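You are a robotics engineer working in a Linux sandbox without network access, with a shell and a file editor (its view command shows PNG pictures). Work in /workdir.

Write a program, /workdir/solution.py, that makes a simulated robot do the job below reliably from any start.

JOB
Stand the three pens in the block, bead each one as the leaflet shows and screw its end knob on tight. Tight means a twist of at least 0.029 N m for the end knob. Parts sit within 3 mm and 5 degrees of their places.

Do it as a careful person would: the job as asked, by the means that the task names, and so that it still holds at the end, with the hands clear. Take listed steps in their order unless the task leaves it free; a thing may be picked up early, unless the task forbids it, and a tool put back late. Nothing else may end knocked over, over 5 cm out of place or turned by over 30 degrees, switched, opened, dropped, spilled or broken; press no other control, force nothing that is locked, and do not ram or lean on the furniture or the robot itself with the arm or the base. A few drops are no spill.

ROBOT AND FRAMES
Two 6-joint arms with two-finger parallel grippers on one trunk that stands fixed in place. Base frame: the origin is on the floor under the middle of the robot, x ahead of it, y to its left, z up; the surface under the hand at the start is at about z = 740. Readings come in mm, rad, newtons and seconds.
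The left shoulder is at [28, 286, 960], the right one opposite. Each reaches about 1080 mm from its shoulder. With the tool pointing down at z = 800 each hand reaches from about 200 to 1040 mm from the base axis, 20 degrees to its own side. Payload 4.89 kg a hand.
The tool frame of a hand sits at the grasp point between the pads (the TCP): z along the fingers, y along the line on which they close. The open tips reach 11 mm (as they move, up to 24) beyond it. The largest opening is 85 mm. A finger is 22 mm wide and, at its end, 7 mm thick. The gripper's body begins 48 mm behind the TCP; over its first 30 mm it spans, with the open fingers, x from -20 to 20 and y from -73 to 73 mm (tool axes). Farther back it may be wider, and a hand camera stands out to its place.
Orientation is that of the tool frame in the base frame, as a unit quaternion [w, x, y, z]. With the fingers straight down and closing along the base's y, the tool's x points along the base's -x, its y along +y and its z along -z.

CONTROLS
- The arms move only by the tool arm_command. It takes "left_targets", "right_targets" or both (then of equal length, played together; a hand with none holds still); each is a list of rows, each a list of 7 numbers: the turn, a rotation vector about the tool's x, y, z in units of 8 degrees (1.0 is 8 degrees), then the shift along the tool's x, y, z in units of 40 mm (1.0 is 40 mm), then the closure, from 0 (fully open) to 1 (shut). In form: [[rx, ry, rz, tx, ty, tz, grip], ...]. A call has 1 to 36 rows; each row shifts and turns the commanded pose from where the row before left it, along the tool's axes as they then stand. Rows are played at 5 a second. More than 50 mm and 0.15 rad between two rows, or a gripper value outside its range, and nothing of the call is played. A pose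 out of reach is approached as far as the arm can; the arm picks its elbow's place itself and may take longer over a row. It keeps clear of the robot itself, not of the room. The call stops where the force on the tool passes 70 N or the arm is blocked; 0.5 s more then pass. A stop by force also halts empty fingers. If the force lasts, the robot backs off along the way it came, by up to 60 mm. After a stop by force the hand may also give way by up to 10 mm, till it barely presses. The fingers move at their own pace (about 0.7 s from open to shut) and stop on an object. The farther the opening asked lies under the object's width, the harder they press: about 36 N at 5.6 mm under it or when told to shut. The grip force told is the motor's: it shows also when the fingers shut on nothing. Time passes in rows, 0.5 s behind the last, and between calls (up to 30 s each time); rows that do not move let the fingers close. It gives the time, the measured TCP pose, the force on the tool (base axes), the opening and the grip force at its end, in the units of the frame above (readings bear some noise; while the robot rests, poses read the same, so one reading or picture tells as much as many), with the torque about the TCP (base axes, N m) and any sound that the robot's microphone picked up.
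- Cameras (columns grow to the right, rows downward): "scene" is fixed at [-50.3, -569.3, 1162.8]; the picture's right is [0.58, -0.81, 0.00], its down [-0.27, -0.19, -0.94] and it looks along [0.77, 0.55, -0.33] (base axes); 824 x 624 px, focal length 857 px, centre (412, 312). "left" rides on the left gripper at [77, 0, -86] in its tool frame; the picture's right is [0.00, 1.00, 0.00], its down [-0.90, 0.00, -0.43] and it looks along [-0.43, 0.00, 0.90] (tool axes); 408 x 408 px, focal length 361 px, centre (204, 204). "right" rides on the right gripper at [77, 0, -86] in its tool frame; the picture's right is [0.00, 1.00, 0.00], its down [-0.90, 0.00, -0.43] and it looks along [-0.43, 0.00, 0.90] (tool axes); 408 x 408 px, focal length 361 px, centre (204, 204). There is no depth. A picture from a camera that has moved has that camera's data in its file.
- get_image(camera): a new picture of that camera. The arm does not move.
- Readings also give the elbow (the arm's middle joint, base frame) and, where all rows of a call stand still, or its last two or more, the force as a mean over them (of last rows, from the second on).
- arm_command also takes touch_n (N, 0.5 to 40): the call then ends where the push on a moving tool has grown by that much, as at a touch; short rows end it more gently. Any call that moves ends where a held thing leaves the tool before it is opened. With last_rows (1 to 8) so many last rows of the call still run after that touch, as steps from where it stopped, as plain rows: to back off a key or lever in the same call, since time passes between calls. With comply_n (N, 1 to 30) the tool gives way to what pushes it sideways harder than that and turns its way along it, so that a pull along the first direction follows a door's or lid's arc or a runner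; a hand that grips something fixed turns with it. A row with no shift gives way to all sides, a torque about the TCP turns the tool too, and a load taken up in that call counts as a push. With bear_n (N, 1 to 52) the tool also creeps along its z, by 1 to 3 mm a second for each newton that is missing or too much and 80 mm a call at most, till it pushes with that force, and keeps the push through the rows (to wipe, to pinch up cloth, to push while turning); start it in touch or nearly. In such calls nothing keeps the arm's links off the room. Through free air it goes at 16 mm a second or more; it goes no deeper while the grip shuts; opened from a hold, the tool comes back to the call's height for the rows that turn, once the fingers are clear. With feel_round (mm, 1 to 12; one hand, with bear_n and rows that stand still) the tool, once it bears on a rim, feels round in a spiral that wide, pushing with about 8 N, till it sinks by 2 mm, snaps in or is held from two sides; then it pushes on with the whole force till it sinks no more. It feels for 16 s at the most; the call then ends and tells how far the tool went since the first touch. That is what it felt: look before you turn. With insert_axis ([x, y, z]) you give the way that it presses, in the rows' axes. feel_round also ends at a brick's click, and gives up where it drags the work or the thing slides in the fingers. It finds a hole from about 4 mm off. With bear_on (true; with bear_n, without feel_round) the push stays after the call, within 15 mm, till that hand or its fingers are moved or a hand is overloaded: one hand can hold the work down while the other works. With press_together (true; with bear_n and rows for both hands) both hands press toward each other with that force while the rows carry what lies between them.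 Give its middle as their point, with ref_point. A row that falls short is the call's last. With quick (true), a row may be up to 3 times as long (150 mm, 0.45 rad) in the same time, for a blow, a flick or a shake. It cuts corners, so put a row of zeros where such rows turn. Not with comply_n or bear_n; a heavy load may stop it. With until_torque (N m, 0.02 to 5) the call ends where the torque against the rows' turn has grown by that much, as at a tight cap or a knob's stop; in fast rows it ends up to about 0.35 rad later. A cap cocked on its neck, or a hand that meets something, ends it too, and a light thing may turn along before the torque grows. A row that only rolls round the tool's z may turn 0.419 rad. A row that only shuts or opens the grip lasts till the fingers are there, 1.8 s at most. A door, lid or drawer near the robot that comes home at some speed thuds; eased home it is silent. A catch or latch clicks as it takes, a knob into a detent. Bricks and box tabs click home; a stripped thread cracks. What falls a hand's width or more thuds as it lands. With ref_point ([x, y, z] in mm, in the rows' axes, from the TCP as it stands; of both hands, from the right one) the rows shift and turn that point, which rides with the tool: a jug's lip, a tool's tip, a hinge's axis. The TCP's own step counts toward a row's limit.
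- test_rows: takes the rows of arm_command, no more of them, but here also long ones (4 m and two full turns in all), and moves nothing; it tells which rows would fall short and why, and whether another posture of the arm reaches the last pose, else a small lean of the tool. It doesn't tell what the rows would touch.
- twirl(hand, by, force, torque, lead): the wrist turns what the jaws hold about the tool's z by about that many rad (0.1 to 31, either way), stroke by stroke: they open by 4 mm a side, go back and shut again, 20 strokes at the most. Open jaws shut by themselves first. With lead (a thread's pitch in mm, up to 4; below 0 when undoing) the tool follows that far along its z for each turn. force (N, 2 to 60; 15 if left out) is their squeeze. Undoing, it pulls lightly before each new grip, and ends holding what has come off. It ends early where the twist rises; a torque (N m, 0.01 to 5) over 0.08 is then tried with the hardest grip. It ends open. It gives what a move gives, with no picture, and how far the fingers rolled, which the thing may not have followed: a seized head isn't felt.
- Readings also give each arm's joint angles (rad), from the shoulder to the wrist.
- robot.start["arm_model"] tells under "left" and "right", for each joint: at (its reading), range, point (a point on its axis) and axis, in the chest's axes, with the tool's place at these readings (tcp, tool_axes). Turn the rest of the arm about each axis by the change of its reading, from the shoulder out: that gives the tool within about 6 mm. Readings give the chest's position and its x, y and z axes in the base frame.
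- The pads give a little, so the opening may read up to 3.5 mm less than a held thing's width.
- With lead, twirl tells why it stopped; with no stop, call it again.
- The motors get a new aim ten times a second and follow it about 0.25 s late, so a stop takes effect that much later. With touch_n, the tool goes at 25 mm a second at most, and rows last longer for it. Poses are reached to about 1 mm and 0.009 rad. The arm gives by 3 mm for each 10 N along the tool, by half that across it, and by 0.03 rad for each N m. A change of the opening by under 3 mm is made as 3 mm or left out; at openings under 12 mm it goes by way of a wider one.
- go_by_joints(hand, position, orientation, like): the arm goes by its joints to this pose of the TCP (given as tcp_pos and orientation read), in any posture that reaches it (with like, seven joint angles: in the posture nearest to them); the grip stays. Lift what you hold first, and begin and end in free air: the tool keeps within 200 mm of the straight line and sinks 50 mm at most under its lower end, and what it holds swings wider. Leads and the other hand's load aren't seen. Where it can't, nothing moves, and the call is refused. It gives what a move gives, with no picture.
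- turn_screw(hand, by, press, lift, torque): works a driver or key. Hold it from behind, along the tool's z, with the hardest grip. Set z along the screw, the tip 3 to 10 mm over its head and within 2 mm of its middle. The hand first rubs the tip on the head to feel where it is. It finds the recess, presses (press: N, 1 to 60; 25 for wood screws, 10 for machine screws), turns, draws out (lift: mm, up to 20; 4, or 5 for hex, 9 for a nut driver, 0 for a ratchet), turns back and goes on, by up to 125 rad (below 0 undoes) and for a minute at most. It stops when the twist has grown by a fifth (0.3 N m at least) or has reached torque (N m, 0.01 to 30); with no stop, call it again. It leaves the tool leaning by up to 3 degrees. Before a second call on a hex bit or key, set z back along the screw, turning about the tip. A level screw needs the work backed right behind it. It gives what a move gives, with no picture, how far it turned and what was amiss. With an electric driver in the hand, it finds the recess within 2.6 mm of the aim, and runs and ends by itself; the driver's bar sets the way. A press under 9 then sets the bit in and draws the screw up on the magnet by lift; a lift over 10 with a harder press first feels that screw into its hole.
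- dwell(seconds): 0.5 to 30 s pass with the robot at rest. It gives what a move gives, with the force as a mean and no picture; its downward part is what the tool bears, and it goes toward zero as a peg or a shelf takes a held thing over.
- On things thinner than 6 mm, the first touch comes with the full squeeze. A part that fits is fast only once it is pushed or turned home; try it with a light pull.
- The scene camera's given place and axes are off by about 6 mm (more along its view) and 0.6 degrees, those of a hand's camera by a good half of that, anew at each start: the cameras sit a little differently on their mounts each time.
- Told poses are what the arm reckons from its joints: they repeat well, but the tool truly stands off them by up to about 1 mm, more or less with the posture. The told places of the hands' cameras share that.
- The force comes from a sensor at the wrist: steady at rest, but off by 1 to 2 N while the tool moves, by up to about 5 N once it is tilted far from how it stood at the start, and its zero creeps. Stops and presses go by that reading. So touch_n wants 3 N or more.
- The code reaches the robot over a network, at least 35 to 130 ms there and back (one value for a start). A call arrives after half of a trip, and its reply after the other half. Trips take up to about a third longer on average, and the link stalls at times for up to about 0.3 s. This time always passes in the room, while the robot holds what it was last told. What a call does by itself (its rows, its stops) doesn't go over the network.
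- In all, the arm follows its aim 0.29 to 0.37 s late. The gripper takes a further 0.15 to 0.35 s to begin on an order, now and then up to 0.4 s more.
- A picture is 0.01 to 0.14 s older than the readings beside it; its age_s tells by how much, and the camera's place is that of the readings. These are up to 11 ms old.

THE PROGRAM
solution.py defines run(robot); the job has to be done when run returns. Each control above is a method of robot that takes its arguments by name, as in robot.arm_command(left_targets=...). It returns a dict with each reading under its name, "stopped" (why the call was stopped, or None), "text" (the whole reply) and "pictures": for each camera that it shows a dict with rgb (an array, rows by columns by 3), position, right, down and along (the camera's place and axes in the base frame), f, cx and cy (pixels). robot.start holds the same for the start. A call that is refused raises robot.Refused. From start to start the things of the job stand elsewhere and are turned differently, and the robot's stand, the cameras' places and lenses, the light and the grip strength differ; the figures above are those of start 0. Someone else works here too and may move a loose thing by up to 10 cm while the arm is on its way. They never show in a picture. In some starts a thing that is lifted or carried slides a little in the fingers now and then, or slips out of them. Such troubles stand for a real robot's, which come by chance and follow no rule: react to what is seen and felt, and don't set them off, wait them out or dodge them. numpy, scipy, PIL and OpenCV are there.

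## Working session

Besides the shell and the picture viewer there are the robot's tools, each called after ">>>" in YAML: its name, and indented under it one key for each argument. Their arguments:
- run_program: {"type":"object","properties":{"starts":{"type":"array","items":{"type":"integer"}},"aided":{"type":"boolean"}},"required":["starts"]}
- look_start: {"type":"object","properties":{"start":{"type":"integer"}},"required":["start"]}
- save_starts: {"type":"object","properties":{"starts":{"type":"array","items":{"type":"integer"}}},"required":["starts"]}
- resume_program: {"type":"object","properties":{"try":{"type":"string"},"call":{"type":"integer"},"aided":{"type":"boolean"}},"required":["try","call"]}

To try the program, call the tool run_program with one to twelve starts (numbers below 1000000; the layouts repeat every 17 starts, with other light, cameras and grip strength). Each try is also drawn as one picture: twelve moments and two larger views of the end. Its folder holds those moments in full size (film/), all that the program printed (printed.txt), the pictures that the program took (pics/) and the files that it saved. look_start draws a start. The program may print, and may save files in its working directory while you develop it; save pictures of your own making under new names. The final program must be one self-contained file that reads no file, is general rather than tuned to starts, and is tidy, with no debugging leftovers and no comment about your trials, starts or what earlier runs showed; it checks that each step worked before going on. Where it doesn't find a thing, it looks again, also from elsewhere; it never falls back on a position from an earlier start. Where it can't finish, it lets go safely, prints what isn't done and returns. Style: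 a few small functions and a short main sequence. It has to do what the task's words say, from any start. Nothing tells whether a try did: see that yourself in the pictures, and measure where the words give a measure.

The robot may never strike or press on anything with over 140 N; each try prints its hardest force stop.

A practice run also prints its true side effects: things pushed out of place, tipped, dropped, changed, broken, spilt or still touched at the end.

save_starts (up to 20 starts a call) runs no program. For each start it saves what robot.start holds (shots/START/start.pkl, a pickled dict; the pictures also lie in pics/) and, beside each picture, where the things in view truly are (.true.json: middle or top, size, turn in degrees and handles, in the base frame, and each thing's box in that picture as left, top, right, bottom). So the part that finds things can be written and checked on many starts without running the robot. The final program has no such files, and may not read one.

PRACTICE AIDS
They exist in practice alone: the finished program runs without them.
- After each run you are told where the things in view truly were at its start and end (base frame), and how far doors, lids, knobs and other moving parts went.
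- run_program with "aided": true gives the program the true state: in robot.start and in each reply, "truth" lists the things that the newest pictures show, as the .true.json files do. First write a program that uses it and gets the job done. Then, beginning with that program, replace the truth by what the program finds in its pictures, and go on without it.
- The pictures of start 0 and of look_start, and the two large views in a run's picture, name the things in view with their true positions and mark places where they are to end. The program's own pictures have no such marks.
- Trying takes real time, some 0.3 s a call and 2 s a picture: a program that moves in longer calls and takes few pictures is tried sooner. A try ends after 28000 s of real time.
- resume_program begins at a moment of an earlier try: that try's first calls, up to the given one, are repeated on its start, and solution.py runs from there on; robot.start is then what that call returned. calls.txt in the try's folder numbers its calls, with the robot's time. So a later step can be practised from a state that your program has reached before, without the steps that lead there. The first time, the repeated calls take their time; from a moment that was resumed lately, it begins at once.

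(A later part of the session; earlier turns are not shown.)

```bash
cd /workdir && wc -l src/*.py && cat src/a_base.py src/b_view.py
```

```text
  123 src/a_base.py
  130 src/b_view.py
  316 src/c_find.py
  281 src/d_arm.py
  448 src/e_job.py
 1298 total
"""Stand three beadable pens in their block, bead them as the leaflet shows, screw the end knobs tight.

Lengths are in mm and angles in degrees, in the base frame unless said otherwise.
"""
from collections import namedtuple
from contextlib import suppress
from itertools import combinations, product

import cv2
import numpy as np
from scipy.optimize import least_squares
from scipy.spatial.transform import Rotation

# The leaflet: the pens from left to right as seen from the heart, their beads from the bottom up.
LEAFLET = {"pink": ("white", "pink", "purple"),
           "teal": ("yellow", "teal", "black"),
           "black": ("orange", "blue", "green")}
KNOB = "brass"
TIGHT = .029                                     # N m

# Colours as log ratios to a grey ground: lightness, red over green, yellow over blue.
COLOURS = {"white": (.15, 0, .02), "black": (-1., 0, -.03), "blue": (-.35, -.37, -.66),
           "pink": (-.05, .43, .03), "teal": (-.35, -.76, -.39), "orange": (-.3, .48, .77),
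           "yellow": (-.1, .115, .85), "green": (-.35, -.5, .26), "purple": (-.25, .26, -.36),
           "brass": (-.35, .18, .7), "walnut": (-.83, .22, .24)}

X, Y, UP = np.eye(3)
TABLE, MAT_TOP, BLOCK_TOP = 740., 748., 787.
BLOCK_SIZE, MAT_SIZE = np.array([190., 71., 47.]), np.array([270., 230., 9.5])
HOLES = np.outer([-1, 0, 1], 62 * X)
DEPTH = 40.
SEAT = BLOCK_TOP - DEPTH
BARREL, COLLAR, PEN_LENGTH = (14., 80.), 82., 135.    # from the pen's tip


class Trouble(Exception):
    """A step did not come out as it should."""


# ---------------------------------------------------------------- geometry

def unit(v):
    return v / np.maximum(np.linalg.norm(v, axis=-1, keepdims=True), 1e-9)


def turn(degrees):
    """The rotation matrix of a rotation vector."""
    return cv2.Rodrigues(np.radians(np.asarray(degrees, float)))[0]


def rotation_vector(axes):
    return Rotation.from_matrix(axes).as_rotvec(degrees=True)


def level(heading):
    """Level unit vectors with these headings."""
    a = np.radians(heading)
    return np.stack([np.cos(a), np.sin(a), 0 * a], -1)


def bearing(v):
    return np.degrees(np.arctan2(v[1], v[0]))


def slant(v):
    """The angle between a unit vector and the vertical."""
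    return np.degrees(np.arccos(np.clip(v[2], -1, 1)))


def leaning(heading, tilt):
    """The rotation that leans the vertical by tilt toward heading."""
    return turn(tilt * level(heading + 90.))


class Pose:
    def __init__(self, p, axes=np.eye(3)):
        self.p, self.axes = np.array(p, float), axes
        self.x, self.y, self.z = axes.T

    def __call__(self, points):
        return self.p + points @ self.axes.T

    def local(self, points):
        return (points - self.p) @ self.axes

    def moved(self, shift, rotation=(0, 0, 0)):
        return Pose(self.p + shift, turn(rotation) @ self.axes)

    def __matmul__(self, other):
        return Pose(self(other.p), self.axes @ other.axes)

    def inverse(self):
        return Pose(self.local(np.zeros(3)), self.axes.T)


class Shape:
    """A convex body, given by its corners. It is narrowest along its y."""

    def __init__(self, points):
        self.points = points
        _, self.width, self.height = np.ptp(points, axis=0)


def lathe(profile, sides=24):
    """A body from (height, radius) pairs about its z."""
    return Shape(np.vstack([z * UP + r * level(np.arange(sides) * 360 / sides) for z, r in profile]))


def ball(radius, height):
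    top = np.arcsin(height / 2 / radius)
    return lathe([(radius * np.sin(a), radius * np.cos(a)) for a in np.linspace(-top, top, 11)])


SMALL, LARGE = ball(7.9, 14), ball(9.9, 18)
HEXAGON = lathe([(-7, 7), (-4, 10), (4, 10), (7, 7)], 6)
KNOB_SHAPE = lathe([(-7, 5), (-3, 5.8), (3, 5.9), (6.2, 4.8), (7, 3.5)])
SHAPES = {"white": SMALL, "black": SMALL, "blue": SMALL, "pink": LARGE, "teal": LARGE, "orange": LARGE,
          "yellow": HEXAGON, "green": HEXAGON, "purple": HEXAGON, KNOB: KNOB_SHAPE}
BLOCK_SHAPE = Shape(BLOCK_SIZE * list(product((-.5, .5), (-.5, .5), (-1, 0))))
BARREL_SHAPE = lathe([(BARREL[0], 5), (BARREL[1], 5)])
CONE_SHAPE = lathe([(0, .8), (BARREL[0], 4.6)])
ROD_RADIUS = 1.1
ROD_SHAPE = lathe([(COLLAR + 4, ROD_RADIUS), (PEN_LENGTH, ROD_RADIUS)])


# ---------------------------------------------------------------- pictures

def finger_points(opening):
    """Points on the outside of the finger at +y, in the tool frame."""
    inner = opening / 2
    drop = 57 - np.sqrt(57 ** 2 - (inner - 5) ** 2)
    depth, half_x, outer = np.array([(-48, 20, 55 - .6 * inner), (-22, 15, 31), (0, 11.5, 18),
                                     (17, 11, 14), (18, 11, 8), (24, 11, 7)]).T
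    rim = np.array([(x, y) for x in np.linspace(-1, 1, 7) for y in np.linspace(0, 1, 4) if abs(x) == 1 or y in (0, 1)])
    return np.vstack([np.c_[rim[:, 0] * np.interp(z, depth, half_x), inner + rim[:, 1] * np.interp(z, depth, outer),
                            np.full(len(rim), z - drop)] for z in (24, 21, 17, 12, 6, 0, -7, -14, -22, -30, -39, -48)])


def opponent(rgb):
    r, g, b = np.moveaxis(rgb, -1, 0)
    return np.stack([(r + g + b) / 3, r - g, (r + g) / 2 - b], -1)


class View:
    """A hand camera's picture in log colours. Its arm's mount is the camera's true pose in the told one."""

    def __init__(self, picture, arm):
        self.arm, self.tool = arm, arm.pose
        self.told = Pose(picture["position"], np.array([picture["right"], picture["down"], picture["along"]]).T)
        self.f, self.centre = picture["f"], np.array([picture["cx"], picture["cy"]]) - .5
        rgb = cv2.GaussianBlur(picture["rgb"].astype("f"), (0, 0), .6) + 12
        self.free = np.ones(rgb.shape[:2], "f")
        for side in (1, -1):
            finger = self.project(self.tool(finger_points(arm.gap) * [1, side, 1]))
            cv2.fillConvexPoly(self.free, cv2.convexHull(finger.astype("i")), 0)
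        self.free = cv2.erode(self.free, np.ones((13, 13)))
        ground = rgb[self.free > 0][::7]
        light, a, b = opponent(np.log(ground)).T
        grey = (np.hypot(a, b) < .4) & (light >= np.quantile(light, .9) - .7)
        rgb /= np.median(ground[grey] if grey.any() else ground, 0)
        self.image, self.linear = opponent(np.log(rgb)), opponent(rgb)

    @property
    def eye(self):
        return self.told(self.arm.mount.p)

    def project(self, points):
        q = self.arm.mount.local(self.told.local(points))
        return self.centre + self.f * q[..., :2] / np.maximum(q[..., 2:], 1)

    def read(self, pixels, image=None):
        """The image's values at these pixel places, zero outside it."""
        image = self.image if image is None else image
        count = pixels.size // 2
        table = np.zeros((count // 256 + 1, 256, 2), "f")
        table.reshape(-1, 2)[:count] = pixels.reshape(-1, 2)
        values = cv2.remap(image, table, None, cv2.INTER_LINEAR).reshape((-1,) + image.shape[2:])
        return values[:count].reshape(pixels.shape[:-1] + image.shape[2:])

    def colours(self, points):
        return self.read(self.project(points))

    def shows(self, points):
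        return self.read(self.project(points), self.free) > .99


def likeness(values, colour):
    """How well these log colours agree with a named colour, from 0 to 1."""
    light, *chroma = COLOURS[colour]
    strength = float(np.hypot(*chroma))
    u, v = np.float32(chroma) / strength
    dl, da, db = np.moveaxis(values - np.float32(COLOURS[colour]), -1, 0)
    if colour == "black":
        dl = np.maximum(dl, 0)
    return np.exp(-.5 * ((dl / (.3 if strength < .1 else .6)) ** 2 + ((da * u + db * v) / (.12 + .2 * strength)) ** 2
                         + ((db * u - da * v) / .1) ** 2))


def contrast(a, b):
    """The difference of two log colours; lightness counts for less, since shadows change it."""
    d = (a - b) ** 2
    return np.sqrt(.25 * d[..., 0] + d[..., 1] + d[..., 2])


def outline(view, pose, shape, count=48):
    """Body points along the shape's outline in a view, with their pixel places and outward normals."""
    pixels = view.project(pose(shape.points))
    order = cv2.convexHull(pixels.astype("f"), returnPoints=False)[:, 0]
    start, end = order, np.roll(order, -1)
    sides = pixels[end] - pixels[start]
    along = np.r_[0, np.cumsum(np.linalg.norm(sides, axis=1))]
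    place = np.interp((np.arange(count) + .5) * along[-1] / count, along, np.arange(len(along)))
    k, share = place.astype(int), place[:, None] % 1
    points = (1 - share) * shape.points[start[k]] + share * shape.points[end[k]]
    return points, view.project(pose(points)), unit(sides[k][:, ::-1] * [1, -1])


def edges(view, pixels, normals, colour, reach):
    """How far along each normal the colour ends, and a weight for each of these edges."""
    steps = np.arange(-reach - 2, reach + 2.01, .5)
    lines = pixels[:, None] + steps[:, None] * normals[:, None]
    like, values = likeness(view.read(lines), colour), view.read(lines, view.linear)
    gate = np.minimum(2 * like[:, :-8] + .02, 1) * np.minimum(1.7 - 1.5 * like[:, 8:], 1)
    strength = contrast(values[:, 5:-3], values[:, 3:-5]) * gate
    steps = steps[4:-4]
    best = (strength * np.exp(-.5 * (steps / reach) ** 2)).argmax(1)
    near = strength ** 3 * (abs(steps - steps[best, None]) < 1.1) + 1e-18
    peak = strength.max(1)
    weight = np.minimum(peak / max(np.median(peak), .01), 1)
    return near @ steps / near.sum(1), weight * (view.read(pixels, view.free) > .99)


def fit_outline(views, pose, pieces, slack, reaches=(7, 4, 3, 2, 2), axes=np.eye(3)):
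    """Move a body of (shape, colour) pieces until their outlines lie on those colours' edges in all views.

    slack is how far it is expected to shift along and turn about each of the axes.
    Returns the pose and the share of the outline that found an edge.
    """
    moves = np.kron(np.eye(2), axes.T) * np.array(slack)[:, None]
    for reach in reaches:
        rows, found = [], []
        for view, (shape, colour) in product(views, pieces):
            points, pixels, normals = outline(view, pose, shape)
            probes = [view.project(pose.moved(d[:3], d[3:])(points)) for d in moves / 20]
            rows.append(np.einsum("knd,nd->nk", probes - pixels, normals) * 20)
            found.append(edges(view, pixels, normals, colour, reach))
        slope, (offset, weight) = np.vstack(rows), np.hstack(found)
        step = np.zeros(6)
        for spread in (reach, reach / 2, .7, .5):
            w = weight / (1 + ((offset - slope @ step) / spread) ** 2)
            step = np.linalg.solve(slope.T * w @ slope + np.eye(6), slope.T * w @ offset)
        pose = pose.moved(*(step @ moves).reshape(2, 3))
    return pose, np.mean((weight > .15) * np.exp(-.5 * ((offset - slope @ step) / .6) ** 2))
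```

```bash
cd /workdir && cat src/c_find.py
```

```text
def grid(xs, ys, z=0.):
    x, y = np.meshgrid(xs, ys, indexing="ij")
    return np.stack([x, y, np.full(x.shape, z)], -1)


# ---------------------------------------------------------------- finding things on the table

CELL = 2.
PLAN = grid(np.arange(300, 1000, CELL), np.arange(-520, 520, CELL))


def mosaic(views, height):
    """The plane at this height seen from above, each place from the view that faces it best."""
    points = PLAN + height * UP
    facing = np.array([view.shows(points) * unit(view.eye - points)[..., 2] for view in views])
    best = facing.argmax(0)
    return sum(view.colours(points) * ((best == k) & (facing[k] > 0))[..., None] for k, view in enumerate(views))


def shifted(image, offset):
    return np.roll(image, tuple(-np.round(offset[:2] / CELL).astype(int)), (0, 1))


def best_match(score, headings, height):
    """The pose at which score(axes), a map over the plan, is highest, and that score."""
    peaks = []
    for heading in headings:
        values = score(turn(heading * UP))
        peaks.append((values.max(), values.argmax(), heading))
    value, cell, heading = max(peaks)
    return Pose(PLAN.reshape(-1, 3)[cell] + height * UP, turn(heading * UP)), value


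def find_block(views):
    """The middle of the block's top: three dark holes in a row, each ringed by walnut."""
    plan = mosaic(views, BLOCK_TOP)
    light, wood = cv2.blur(plan[..., 0], (3, 3)), likeness(cv2.blur(plan, (3, 3)), "walnut")
    ring = 11 * level(np.arange(0, 360, 45))
    dark = np.min([shifted(light, d) for d in ring], 0) - light
    holes = cv2.blur(np.sqrt(np.clip(dark, 0, 1.2) * np.mean([shifted(wood, d) for d in ring], 0)), (3, 3))
    block, score = best_match(lambda axes: np.prod([shifted(holes, axes @ d) for d in HOLES], 0),
                              np.arange(0, 180, 2), BLOCK_TOP)
    if score < .2:
        raise Trouble("the block is not in sight")
    return block


def trace_block(views, last):
    """The block's rough pose, from a slab of walnut near its last place; pens may hide its holes."""
    wood = cv2.blur(likeness(mosaic(views, BLOCK_TOP), "walnut"), (3, 3))
    near = np.linalg.norm((PLAN - last.p)[..., :2], axis=-1) < 120

    def score(axes):
        *top, left, right = (sum(shifted(wood, axes @ (x, y, 0)) for x in np.linspace(-90, 90, 10))
                             for y in (-31, -12, 12, 31, -52, 52))
        return near * (sum(top) / 4 - np.maximum(left, right))
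    block, _ = best_match(score, bearing(last.x) + np.arange(-60, 61, 2), BLOCK_TOP)
    return block if abs(block(HOLES) - last(HOLES)).max() > 12 else last


def measure_block(views, rough):
    """The block's pose from its outline in close views."""
    block, quality = fit_outline(views, rough, [(BLOCK_SHAPE, "walnut")], (5, 5, 0, 0, 0, 3), (25, 15, 10, 7, 4, 3, 2))
    if quality < .17:
        raise Trouble("the block is not where it seemed to be")
    return block if abs(block(HOLES) - rough(HOLES)).max() > 1.2 else rough


def hole_pixel(view, place):
    """Where the middle of an empty hole near this place is in the picture, or None."""
    patch = grid(*2 * [np.arange(-10, 10.1, .25)])
    ring = level(np.arange(0, 360, 15))
    light = cv2.blur(view.colours(place + patch)[..., 0], (25, 25))
    place = place + patch.reshape(-1, 3)[light.argmin()]
    for _ in range(4):
        wood = np.median(view.colours(place + 8.5 * ring)[:, 0])
        dark = np.clip((.7 - np.exp(view.colours(place + patch)[..., 0] - wood)) / .2, 0, 1)
        dark *= np.linalg.norm(patch, axis=-1) < 7
        place = place + np.tensordot(dark, patch, 2) / (dark.sum() + 1e-9)
    if 70 < dark.sum() / 16 < 115 and view.shows(place + 8 * ring).all():
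        return view.project(place)


def sight_holes(views, block):
    return [(view, hole, pixel) for view in views for hole in HOLES
            if (pixel := hole_pixel(view, block(hole))) is not None]


def calibrate(arm, views, block):
    """Fit the camera's mount and the block's pose to the holes as they are seen from several sides."""
    seen = sight_holes(views, block)

    def misfit(x):
        arm.mount = Pose(x[:3], turn(x[3:6]))
        pose = block.moved(x[6:9], x[9] * UP)
        return np.concatenate([view.project(pose(hole)) - pixel for view, hole, pixel in seen]
                              + [.2 * x / [2.5, 2.5, 4, .25, .25, .25, 9, 9, 1, 5]])
    x = least_squares(misfit, np.zeros(10), loss="soft_l1", f_scale=.3).x
    if len(seen) < 12 or np.median(abs(misfit(x)[:-10])) > .4:
        arm.mount = Pose((0, 0, 0))
        raise Trouble(f"the {arm.name} camera does not see the block's holes well")
    return block.moved(x[6:9], x[9] * UP)


def heart_side(views, block):
    """The block's pose turned so that the heart faces its -y, which puts the leaflet's left pen at -x."""
    patch = grid(np.linspace(-5, 5, 5), np.linspace(-4, 4, 5)).reshape(-1, 3)[:, [0, 2, 1]] - [0, 35.5, 22]
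    votes = []
    for pose in (block, block.moved(0, 180 * UP)):
        for view in views:
            spots = pose(np.array([patch, patch + 35 * X, patch - 35 * X]))
            if unit(view.eye - spots[0, 0]) @ -pose.y > .2 and view.shows(spots).all():
                heart, *beside = np.median(view.colours(spots)[..., 0], 1)
                votes.append((heart - min(beside) > .45) == (pose is block))
    if len(votes) < 2 or abs(np.mean(votes) - .5) < .2:
        raise Trouble("the block's heart is not in sight")
    return block if np.mean(votes) > .5 else block.moved(0, 180 * UP)


def find_mat(views):
    """The middle of the bead mat's top, from its narrow wooden rim."""
    warmth = mosaic(views, MAT_TOP)[..., 2]
    rim = cv2.blur(np.minimum(cv2.morphologyEx(warmth, cv2.MORPH_TOPHAT, np.ones((6, 6))), .2), (2, 2), anchor=(0, 0))
    marks = [np.array(d) * (MAT_SIZE - 5) / 2 for t in np.linspace(-.9, .9, 9)
             for d in ((t, 1, 0), (t, -1, 0), (1, t, 0), (-1, t, 0))]
    mat, score = best_match(lambda axes: sum(shifted(rim, axes @ d) for d in marks) / len(marks),
                            np.arange(0, 180, 1.5), MAT_TOP)
    if score < .07:
        raise Trouble("the bead mat is not in sight")
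    return mat


def find_barrel(views, colour, height):
    """The middle of a lying pen's barrel as it appears at this height, with its x along the pen."""
    like = cv2.blur(likeness(mosaic(views, height), colour), (3, 3))

    def score(axes):
        line = sum(shifted(like, axes[:, 0] * t) for t in np.linspace(-28, 28, 8)) / 8
        beside = np.maximum(shifted(line, 13 * axes[:, 1]), shifted(line, -13 * axes[:, 1]))
        return line - beside - .15 * (shifted(like, 40 * axes[:, 0]) + shifted(like, -40 * axes[:, 0]))
    barrel, score = best_match(score, np.arange(0, 180, 3), height)
    if score < .3:
        raise Trouble(f"the {colour} pen is not in sight")
    return barrel


def crossing(eyes, points):
    """The point nearest to the rays from these eyes through these points."""
    across = [np.eye(3) - np.outer(d, d) for d in unit(np.array(points) - eyes)]
    return np.linalg.solve(sum(across), sum(a @ eye for a, eye in zip(across, eyes)))


def pointing(p, z):
    """A pose at p with this z and a level y."""
    return Pose(p, leaning(bearing(z), slant(z)) @ turn(bearing(z) * UP))


def pen_pieces(colour):
    return [(BARREL_SHAPE, colour), (ROD_SHAPE, KNOB), (CONE_SHAPE, KNOB)]


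def sight_pen(views, colour):
    """A lying pen's rough pose (at its tip, z toward the rod) from high views."""
    barrel = find_barrel(views, colour, TABLE + 18)
    rod = np.outer(np.arange(COLLAR + 20, PEN_LENGTH - 5, 2), UP)
    ways = [pointing(barrel.p - np.mean(BARREL) * z, z) for z in (barrel.x, -barrel.x)]

    def shine(pen):
        return sum(np.median([likeness(view.colours(pen(rod + d * Y)), KNOB) for d in range(-6, 7)], 1).max()
                   for view in views if view.shows(pen(rod)).all())
    return max(ways, key=shine)


def measure_pen(views, colour, height):
    """A lying pen's pose from close views."""
    barrels = [find_barrel([view], colour, height) for view in views]
    half, middle = np.ptp(BARREL) / 2, np.mean(BARREL)
    a, b = (crossing([view.eye for view in views], [q.p + s * np.sign(q.x @ barrels[0].x) * q.x for q in barrels])
            for s in (-half, half))
    pen = pointing((a + b) / 2 - middle * unit(b - a), unit(b - a))
    pen, _ = fit_outline(views, pen, [(BARREL_SHAPE, colour)], (3, 3, 3, 2, 2, 2), (10, 6, 4))
    (quality, pen), (other, _) = sorted(
        (fit_outline(views, way, pen_pieces(colour), (3, 3, 3, 2, 2, 2))[::-1]
         for way in (pen, pointing(pen(2 * middle * UP), -pen.z))), key=lambda fit: -fit[0])
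    if quality < .45 or other > .85 * quality:
        raise Trouble(f"the {colour} pen is not seen clearly")
    return pointing(pen.p, pen.z)


def barrel_shows(view, pen, colour):
    """Whether the front part of a pen's barrel is seen at this pose."""
    return np.median(likeness(view.colours(pen(np.outer(np.arange(16, 33), UP))), colour)) > .1


def roundness(view, points, radius):
    """How well the picture's edges run round each of these points at this radius, from -1 to 1."""
    light = cv2.GaussianBlur(view.image[..., 0], (0, 0), .7)
    dx, dy = (cv2.Sobel(light, -1, *order, scale=1 / 8) for order in ((1, 0), (0, 1)))
    grain = np.dstack([dx * dx - dy * dy, 2 * dx * dy]) / (dx * dx + dy * dy + .006 ** 2)[..., None]
    headings = np.arange(0, 360, 20)[:, None]
    rim = view.project(points) + radius * view.f / view.told.local(points)[:, 2, None] * level(headings)[..., :2]
    return (view.read(rim, grain) * level(2 * headings)[..., :2]).sum(-1).mean(0)


def blob_scores(view, points):
    """For each kind of part, how much the view looks as if one had its middle at each of these points."""
    middles = view.project(points)
    spokes = view.f / view.told.local(points)[:, 2, None] * level(np.arange(0, 360, 30))[:, None, :2]
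    scores = {}
    for shape in set(SHAPES.values()):
        inside, limb, outside = (middles + spokes * (shape.width / 2 + d) for d in (-2.7, -.3, 3.3))
        ground = view.read(outside)
        steps = np.maximum(contrast(view.read(inside), ground), contrast(view.read(limb), ground))
        edge = 1 / np.mean(1 / (.01 + steps), 0)
        for kind in (kind for kind in SHAPES if SHAPES[kind] is shape):
            like = likeness(view.image, kind)
            spill = 0 if kind == "white" else view.read(outside, like).mean(0)
            scores[kind] = edge * (view.read(inside, like).mean(0) * (1 - spill)) ** 2
    for kind in ("white", "black"):
        scores[kind] *= np.clip(2.5 * roundness(view, points, SMALL.width / 2 - .5) - .6, 0, 1.5)
    return scores


def part_shows(views, kind, pose):
    """Whether the outline and the colour of a part are seen at this pose. White is the table's colour too."""
    fit, quality = fit_outline(views, pose, [(SHAPES[kind], kind)], (.4, .4, .4, 0, 0, 0), (5, 5, 5))
    ring = .3 * SHAPES[kind].width * level(np.arange(0, 360, 30))
    like = min(likeness(view.colours(pose.p + ring @ view.told.axes.T), kind).mean() for view in views)
    return np.linalg.norm(fit.p - pose.p) < 2 and like > .25 and quality > (.45 if kind == "white" else .3)


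def spot_parts(views, ground, possible):
    """For each kind of part its likely places as (score, place). ground holds a point for each cell of the plan."""
    points = ground + 7 * UP
    totals, seen = {kind: 0 for kind in SHAPES}, .5
    for view in views:
        shown = (cv2.erode(view.shows(points).astype("B"), np.ones((9, 9))) > 0) & possible
        seen = seen + shown
        for kind, values in blob_scores(view, points[shown]).items():
            score = np.zeros(shown.shape, "f")
            score[shown] = values
            totals[kind] += (score + cv2.dilate(score, np.ones((3, 3)))) / 2
    places = {}
    for kind, total in totals.items():
        score = total / seen
        peaks = (score == cv2.dilate(score, np.ones((11, 11)))) & (score > .015)
        places[kind] = sorted(zip(score[peaks], points[peaks]), key=lambda found: -found[0])[:6]
    return places


def bore_evidence(views, kind, centre, axes):
    """For each of these axes, how well dark mouths show where that would put the part's bore."""
    ring = level(np.arange(0, 360, 45))
    across = unit(np.cross(axes, (.01, .02, 1)))
    rings = ring[:, :1] * across[:, None] + ring[:, 1:2] * np.cross(axes, across)[:, None]
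    evidence = 0
    for view, end in product(views, (-1,) if kind == KNOB else (-1, 1)):
        mouths = centre + end * SHAPES[kind].height / 2 * axes
        facing = np.clip(end * axes @ unit(view.eye - centre) - .1, 0, .5) * 2
        inner, outer = (view.colours(mouths[:, None] + r * rings)[..., 0] for r in (1.1, 3.3))
        evidence += facing * (np.tanh((np.quantile(outer, .3, axis=1) - inner.mean(1)) / .5) - .2)
    return evidence / len(views)


def measure_part(views, kind, place):
    """The pose of a loose bead or knob near this place, its z along the bore, from close views."""
    shape = SHAPES[kind]
    blob = shape if shape in (SMALL, LARGE) else ball(shape.width / 2 + 1, 13)
    centre = fit_outline(views, Pose(place), [(blob, kind)], (3, 3, 3, 0, 0, 0), (10, 7, 4, 3))[0].p
    spiral = np.arange(6000)
    height = 1 - spiral / 3000
    axes = level(spiral * 137.508) * np.sqrt(1 - height ** 2)[:, None] + np.outer(height, UP)
    bore = axes[bore_evidence(views, kind, centre, axes).argmax()]
    starts = [pointing(centre, bore)]
    if blob is not shape:
        lying = product((90, 129) if kind == KNOB else (90,), range(0, 360 if kind == KNOB else 180, 30))
        starts += [pointing(centre, leaning(heading, tilt) @ UP) for tilt, heading in [(0, 0), *lying]]
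    fits = []
    for start, roll in product(starts, (0, 15, 30, 45) if shape is HEXAGON else (0,)):
        slack = (1, 1, 1) + 3 * (0 if blob is shape else 4 if shape is HEXAGON else .7,)
        pose, quality = fit_outline(views, start.moved(0, roll * start.z), [(shape, kind)], slack, (3, 3, 2, 2))
        fits.append((quality + .4 * bore_evidence(views, kind, pose.p, pose.z[None])[0], pose))
    pose = max(fits, key=lambda fit: fit[0])[1]
    if not part_shows(views, kind, pose):
        raise Trouble(f"the {kind} part is not where it seemed to be")
    if kind != KNOB and pose.z[2] < 0:
        pose = pose.moved(0, 180 * pose.x)
    return pose


def measure_rod(views, seat, covered):
    """The pose of the pen that stands at this seat, from the rod above the height that beads cover."""
    def shine(points):
        sides = [[likeness(view.colours(points + d * view.told.x), KNOB) for d in (0, -2.6, 2.6)] for view in views]
        return np.mean([middle - (left + right) / 2 for middle, left, right in sides], 0)
    axes = unit(grid(*2 * [np.arange(-8, 8.1, .4)], PEN_LENGTH).reshape(-1, 3))
    bare = np.linspace(max(covered + 2, PEN_LENGTH - 25), PEN_LENGTH - 1, 8)
    axis = axes[shine(seat + axes[:, None] * bare[:, None]).mean(1).argmax()]
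    rod = lathe([(covered, ROD_RADIUS), (PEN_LENGTH, ROD_RADIUS)])
    pen, quality = fit_outline(views, pointing(seat, axis), [(rod, KNOB)], (.3, .3, .7, .4, .4, 0), (3, 2, 2))
    within, beyond = (shine(pen(np.outer(heights, UP))).mean() for heights in (bare, PEN_LENGTH + np.arange(7, 12)))
    if quality < .3 or within < .1 or beyond > .6 * within:
        raise Trouble("no pen is seen seated in the hole")
    return pen


def slippage(view, shape, pose):
    """How far a held part's outline is from where it was taken."""
    shifts, scores = np.arange(-9, 9.1, .2), []
    for shift in shifts:
        _, pixels, normals = outline(view, pose.moved(shift * view.tool.x), shape)
        steps = contrast(view.read(pixels - 1.5 * normals), view.read(pixels + 1.5 * normals))
        scores.append(np.sum(np.minimum(steps, .4) * (view.read(pixels, view.free) > .99)))
    return shifts[np.argmax(scores)]
```

```bash
cd /workdir && cat src/d_arm.py
```

```text
# ---------------------------------------------------------------- the arms

WIDE = 85.                                       # the fingers' largest opening
TIP = 24.                                        # how far the nearly shut fingers reach beyond the TCP
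EYE, SIGHT = np.array([77., 0, -86]), np.array([-.43, 0, .903])    # the hand camera, in the tool frame
Load = namedtuple("Load", "kind pose origin")    # a held part or pen ("pink pen"), its pose in the hand, where it lay
Posture = namedtuple("Posture", "reachable spin links")


def attitude(spin, tilt=0.):
    """Tool axes: the camera faces the heading spin, and the fingers lean that way by tilt."""
    return leaning(spin, -tilt) @ turn(spin * UP) @ np.diag([-1., 1, -1])


def box_points(*spans):
    """Points about 12 mm apart on the faces of a box given by its three spans."""
    points = np.array(list(product(*(np.linspace(a, b, int((b - a) / 12) + 2) for a, b in spans))))
    return points[np.isclose(points[..., None], np.array(spans)).any((1, 2))]


# The gripper's body, the box on its back, the camera and the wrist, each 3 mm oversize.
HAND = np.vstack([box_points((-23, 23), (-70, 70), (-88, -48)), box_points((-60, -33), (-21, 21), (-128, -82)),
                  box_points((61, 103), (-17, 17), (-123, -80)),
                  lathe([(z, 41 if z > -150 else 50) for z in range(-290, -80, 18)], 16).points])


class Arm:
    def __init__(self, robot, name, side):
        self.robot, self.name, self.side = robot, name, side
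        self.shoulder = np.array([60., 420. * side, 960.])
        self.home = Pose((330, 540 * side, 1060), attitude(0))
        self.mount = Pose((0, 0, 0))
        self.offset = np.zeros(3)                # how far off this arm's own camera places the block
        self.opening, self.load = WIDE, None
        self.note(robot.start)
        self.aim = self.pose

    def note(self, reply):
        w, *xyz = reply[f"{self.name}_orientation"]
        self.pose = Pose(reply[f"{self.name}_tcp_pos"], Rotation.from_quat([*xyz, w]).as_matrix())
        self.gap, self.twist = reply[f"{self.name}_finger_gap"], reply[f"{self.name}_ft_torque"][2]

    def outward(self, place):
        """The heading of the arm's plane when its wrist is over this place. The wrist rolls 170 either way from it."""
        d = place - self.shoulder
        return bearing(d) + self.side * np.degrees(np.arcsin(min(1, 134 / np.hypot(*d[:2]))))

    def posture(self, tool):
        """Whether the arm reaches a tool pose, about what spin the wrist's roll gives it, and the links as rods."""
        wrist = tool.p - 242 * tool.z
        heading = self.outward(wrist)
        out, across = level(heading), level(heading + 90)
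        knuckle = unit(np.cross(tool.z, across))
        roll = np.degrees(np.arctan2(-tool.y @ knuckle, -tool.x @ knuckle))
        forearm_end = wrist - 100 * knuckle + 127 * self.side * across
        u, v = (forearm_end - self.shoulder) @ out, forearm_end[2] - self.shoulder[2]
        span = np.hypot(u, v)
        rise = np.arctan2(v, u) + np.arccos(np.clip((425 ** 2 + span ** 2 - 392 ** 2) / (850 * span), -1, 1))
        elbow = self.shoulder + 425 * (np.cos(rise) * out + np.sin(rise) * UP)
        links = [(elbow - 150 * self.side * across, elbow, 65), (elbow, forearm_end, 45),
                 (forearm_end, wrist - 100 * knuckle, 48), (wrist - 120 * knuckle, wrist, 48),
                 (wrist - 20 * tool.z, tool(-105 * UP), 42), (tool(EYE - 14 * UP), tool(-100 * UP), 26)]
        return Posture(250 < span < 808 and abs(roll) < 160 and abs(tool.z @ across) < .93, heading + roll, links)

    def reaches(self, tool):
        return self.posture(tool).reachable

    def line(self, start, end, step=45.):
        """The poses of a straight move that keeps to the wrist's range of roll."""
        ends = []
        for tool in (start, end):
            lean = unit(np.cross(tool.z, UP)) * slant(-tool.z)
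            spin, near = bearing(-turn(-lean) @ tool.x), self.posture(tool).spin
            ends.append(np.r_[tool.p, lean, near + (spin - near + 180) % 360 - 180])
        d = ends[1] - ends[0]
        count = int(max(np.linalg.norm(d[:3]) / step, (np.linalg.norm(d[3:6]) + abs(d[6])) / 8)) + 1
        return [Pose(q[:3], turn(q[3:6]) @ attitude(q[6])) for q in np.linspace(*ends, count + 1)[1:]]

    def play(self, path, **options):
        """Move through these poses. Tells whether the touch or twist that the options ask for ended the move."""
        rows = [[*rotation_vector(a.axes.T @ b.axes) / 8, *a.local(b.p) / 40, 1 - self.opening / WIDE]
                for a, b in zip([self.aim] + path, path)]
        for first in range(0, len(rows), 36):
            targets = {f"{self.name}_targets": np.array(rows[first:first + 36]).tolist()}
            reply = self.robot.arm_command(**targets, **options)
            self.note(reply)
            if stopped := reply["stopped"]:
                self.aim = self.pose
                if not (options and "asked" in stopped):
                    raise Trouble(f"the {self.name} arm {stopped}")
                return True
        miss, skew = self.pose.p - path[-1].p, rotation_vector(self.pose.axes @ path[-1].axes.T)
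        share = 1 if np.linalg.norm(miss) > 1.5 else .35
        self.aim = path[-1].moved(share * miss, share * skew)
        return False

    def go(self, *stops):
        """Move straight from pose to pose, come to rest, and make up for a miss at the end."""
        for _ in range(3):
            path = [q for a, b in zip((self.aim,) + stops, stops) for q in self.line(a, b)]
            self.play(path + 2 * path[-1:])
            if np.linalg.norm(self.pose.p - stops[-1].p) <= 1.5:
                return
            stops = stops[-1:]
        raise Trouble(f"the {self.name} arm falls short")

    def feel(self, tool, step, force=3):
        """Creep to a pose. Tells whether a touch ended the move early."""
        return self.play(self.line(self.aim, tool, step), touch_n=force)

    def roll(self, angle, **options):
        """Turn the tool about its own axis, clockwise as seen from the wrist."""
        steps = np.linspace(0, angle, int(abs(angle) / 21) + 2)[1:]
        return self.play([self.aim @ Pose((0, 0, 0), turn(step * UP)) for step in steps], **options)

    def lift(self, height):
        self.go(self.aim.moved(height * UP))

    def grip(self, opening):
        self.opening = opening
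        self.note(self.robot.arm_command(**{f"{self.name}_targets": [6 * [0.] + [1 - opening / WIDE]]}))

    def release(self, opening):
        self.grip(opening)
        self.load = None

    def snap(self):
        return View(self.robot.get_image(camera=self.name)["pictures"][self.name], self)


def arms_apart(first, second):
    """The least gap between two postures' links."""
    a, b = (np.array([(*p, radius) for start, end, radius in posture.links for p in np.linspace(start, end, 12)])
            for posture in (first, second))
    return (np.linalg.norm(a[:, None, :3] - b[:, :3], axis=2) - a[:, None, 3] - b[:, 3]).min()


# ---------------------------------------------------------------- what stands where

def box_distance(points, pose, low, high):
    q = pose.local(points)
    q = np.maximum(np.array(low) - q, q - np.array(high))
    return np.linalg.norm(np.maximum(q, 0), axis=-1) + np.minimum(q.max(-1), 0)


def stack_height(beads):
    """How far above the pen's tip these beads end."""
    return COLLAR + sum(SHAPES[kind].height for kind in beads)


class Scene:
    """What is known of the table, and moves that keep clear of it."""

    def __init__(self, robot):
        self.arms = [Arm(robot, "left", 1), Arm(robot, "right", -1)]
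        self.block = self.mat = None
        self.back = np.inf                       # beyond this x the leaflet leans back
        self.cradles = []                        # the poses of the pens as they lay in the rack
        self.lying = {}                          # pen colour: pose
        self.filled = set()                      # the colours of the pens that were put into their holes
        self.standing = {}                       # pen colour: the parts seen on it so far
        self.tight = set()                       # the colours of the pens whose knobs were felt to be tight
        self.loose = {kind: [] for kind in SHAPES}    # likely places as (score, place), the best first

    def other(self, arm):
        return self.arms[arm is self.arms[0]]

    def seat(self, colour, arm=None):
        """Where this pen's tip stands in the block, as an arm places it."""
        return self.block(HOLES[list(LEAFLET).index(colour)] - DEPTH * UP) + (arm.offset if arm else 0)

    def left_over(self, kind):
        """How many parts of a kind still lie loose."""
        taken = [part for parts in self.standing.values() for part in parts]
        taken += [arm.load.kind for arm in self.arms if arm.load]
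        return (len(LEAFLET) if kind == KNOB else 1) - taken.count(kind)

    def ground(self, points, margin=0.):
        """The height of the table, mat or block under these points, each grown by the margin."""
        def within(pose, size):
            return (abs(pose.local(points)[..., :2]) < size[:2] / 2 + margin).all(-1)
        return np.select([within(self.block, BLOCK_SIZE), within(self.mat, MAT_SIZE - 10 - 4 * margin),
                          within(self.mat, MAT_SIZE)], [BLOCK_TOP, MAT_TOP, TABLE + MAT_SIZE[2]], TABLE)

    def room(self, points, but=None, fixed=False):
        """How far each point is from the things on the table, but for the one lying at a given place."""
        gaps = [box_distance(points, self.block, BLOCK_SIZE * (-.5, -.5, -1), BLOCK_SIZE * (.5, .5, 0)),
                box_distance(points, self.mat, -MAT_SIZE / 2, MAT_SIZE / 2) + 99 * (points[..., 2] > MAT_TOP - 1),
                (self.back - points[..., 0]) * .94 + (points[..., 2] - TABLE) * .34]
        gaps += [box_distance(points, pen, (low, -27, near), (20, 27, far))
                 for pen in self.cradles for low, near, far in ((15, 0, 101), (-3, 17, 25), (-3, 72, 80))]
        for pen in self.lying.values():
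            if but is None or np.linalg.norm(pen.p - but) > 15:
                gaps.append(box_distance(points, pen, 5 * UP, PEN_LENGTH * UP) - 6)
        for colour in self.filled:
            gaps.append(box_distance(points, Pose(self.seat(colour)), 0 * UP, (PEN_LENGTH - 3) * UP) - 13)
        for kind in [] if fixed else SHAPES:
            gaps += [np.linalg.norm(points - place, axis=-1) - SHAPES[kind].width / 2 - 2.5
                     for _, place in self.loose[kind][:self.left_over(kind)]
                     if but is None or np.linalg.norm(place - but) > 9]
        return np.min(gaps, 0)

    def clearance(self, tool, opening, but=None, load=None):
        """The hand's least gap to the things on the table, and its least height over the ground."""
        finger = finger_points(opening)
        points = [HAND, finger, finger * (1, -1, 1)]
        if load and load.kind not in SHAPES:
            points.append(load.pose(np.outer(np.arange(0, PEN_LENGTH + 1, 5), UP)))
        points = tool(np.vstack(points))
        return self.room(points, but).min(), (points[:, 2] - self.ground(points, 2)).min()

    def overhead(self, arm, tool):
        """The pose right above this one in which the hand and its load pass over the pens."""
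        hang = TIP + 3 if slant(-tool.z) < 25 and not (arm.load and arm.load.kind not in SHAPES) else 70
        return tool.moved(max(0, SEAT + PEN_LENGTH + 15 + hang - tool.p[2]) * UP)

    def can_visit(self, arm, tool):
        return arm.reaches(tool) and arm.reaches(self.overhead(arm, tool))

    def travel(self, arm, tool):
        """Bring a hand to a pose, rising on the way no more than it has to."""
        ends = (arm.aim, tool)
        for height in np.linspace(min(end.p[2] for end in ends), max(self.overhead(arm, end).p[2] for end in ends), 6):
            first, last = (end.moved(max(0, height - end.p[2]) * UP) for end in ends)
            if self.mat is None or all(min(self.clearance(q, arm.opening, load=arm.load)) > 6 and arm.reaches(q)
                                       for q in arm.line(first, last, 12)):
                break
        arm.go(first, last, tool)

    def park(self, arm):
        if np.linalg.norm(arm.aim.p - arm.home.p) > 10:
            arm.go(self.overhead(arm, arm.aim), arm.home)

    def call(self, arm):
        """Make way for this arm."""
        self.park(self.other(arm))
        return arm

    def viewpoint(self, arm, target, spin, distance, tilt=0):
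        """A clear pose from which the camera faces the target, as (cost, pose), or None."""
        for more, lean in sorted(product((0, 40, 80, 130), (0, 12, 24, 36, 48)), key=lambda m: m[0] + 3 * m[1]):
            axes = leaning(bearing(target - arm.shoulder), -lean) @ attitude(spin, tilt)
            tool = Pose(target - axes @ (EYE + (distance + more) * SIGHT), axes)
            sight = target + np.outer(np.arange(30, 120, 8), unit(tool(EYE) - target))
            if (self.can_visit(arm, tool) and (self.ground(sight, 7) < sight[:, 2]).all()
                    and min(self.clearance(tool, arm.opening, load=arm.load)) > 5):
                return more + 3 * lean, tool

    def look_around(self, arm, target, distance):
        """Three pictures of a place from sides as far apart as may be."""
        spins = arm.outward(target) + np.arange(-150, 151, 30)
        options = [(spin, *found) for spin in spins if (found := self.viewpoint(arm, target, spin, distance))]
        if len(options) < 3:
            raise Trouble(f"the {arm.name} hand can't get a look at {np.round(target)}")
        best = min(combinations(options, 3), key=lambda three: sum(
            cost + 25 * abs(spin - arm.outward(target)) / 150 for spin, cost, _ in three) / 400
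            + np.linalg.norm(sum(level(spin) for spin, _, _ in three)))
        views = []
        for _, _, tool in best:
            self.travel(arm, tool)
            views.append(arm.snap())
        return views

    def notice(self, views):
        """Bring the likely places of loose parts up to date where these pictures show the table."""
        ground = PLAN + self.ground(PLAN)[..., None] * UP
        for kind, found in spot_parts(views, ground, self.room(ground + 8 * UP, fixed=True) > 5).items():
            def shown(place):
                return sum(view.shows(place + 12 * level(np.arange(0, 360, 90))).all() for view in views) > 1
            kept = [old for old in self.loose[kind]
                    if not shown(old[1]) and all(np.linalg.norm(old[1] - new[1]) > 15 for new in found)]
            self.loose[kind] = sorted(kept + found, key=lambda entry: -entry[0])

    def forget(self, kind, place):
        self.loose[kind] = [entry for entry in self.loose[kind] if np.linalg.norm(entry[1] - place) > 12]

    def remember(self, kind, place):
        self.forget(kind, place)
        self.loose[kind].insert(0, (1., place))
```

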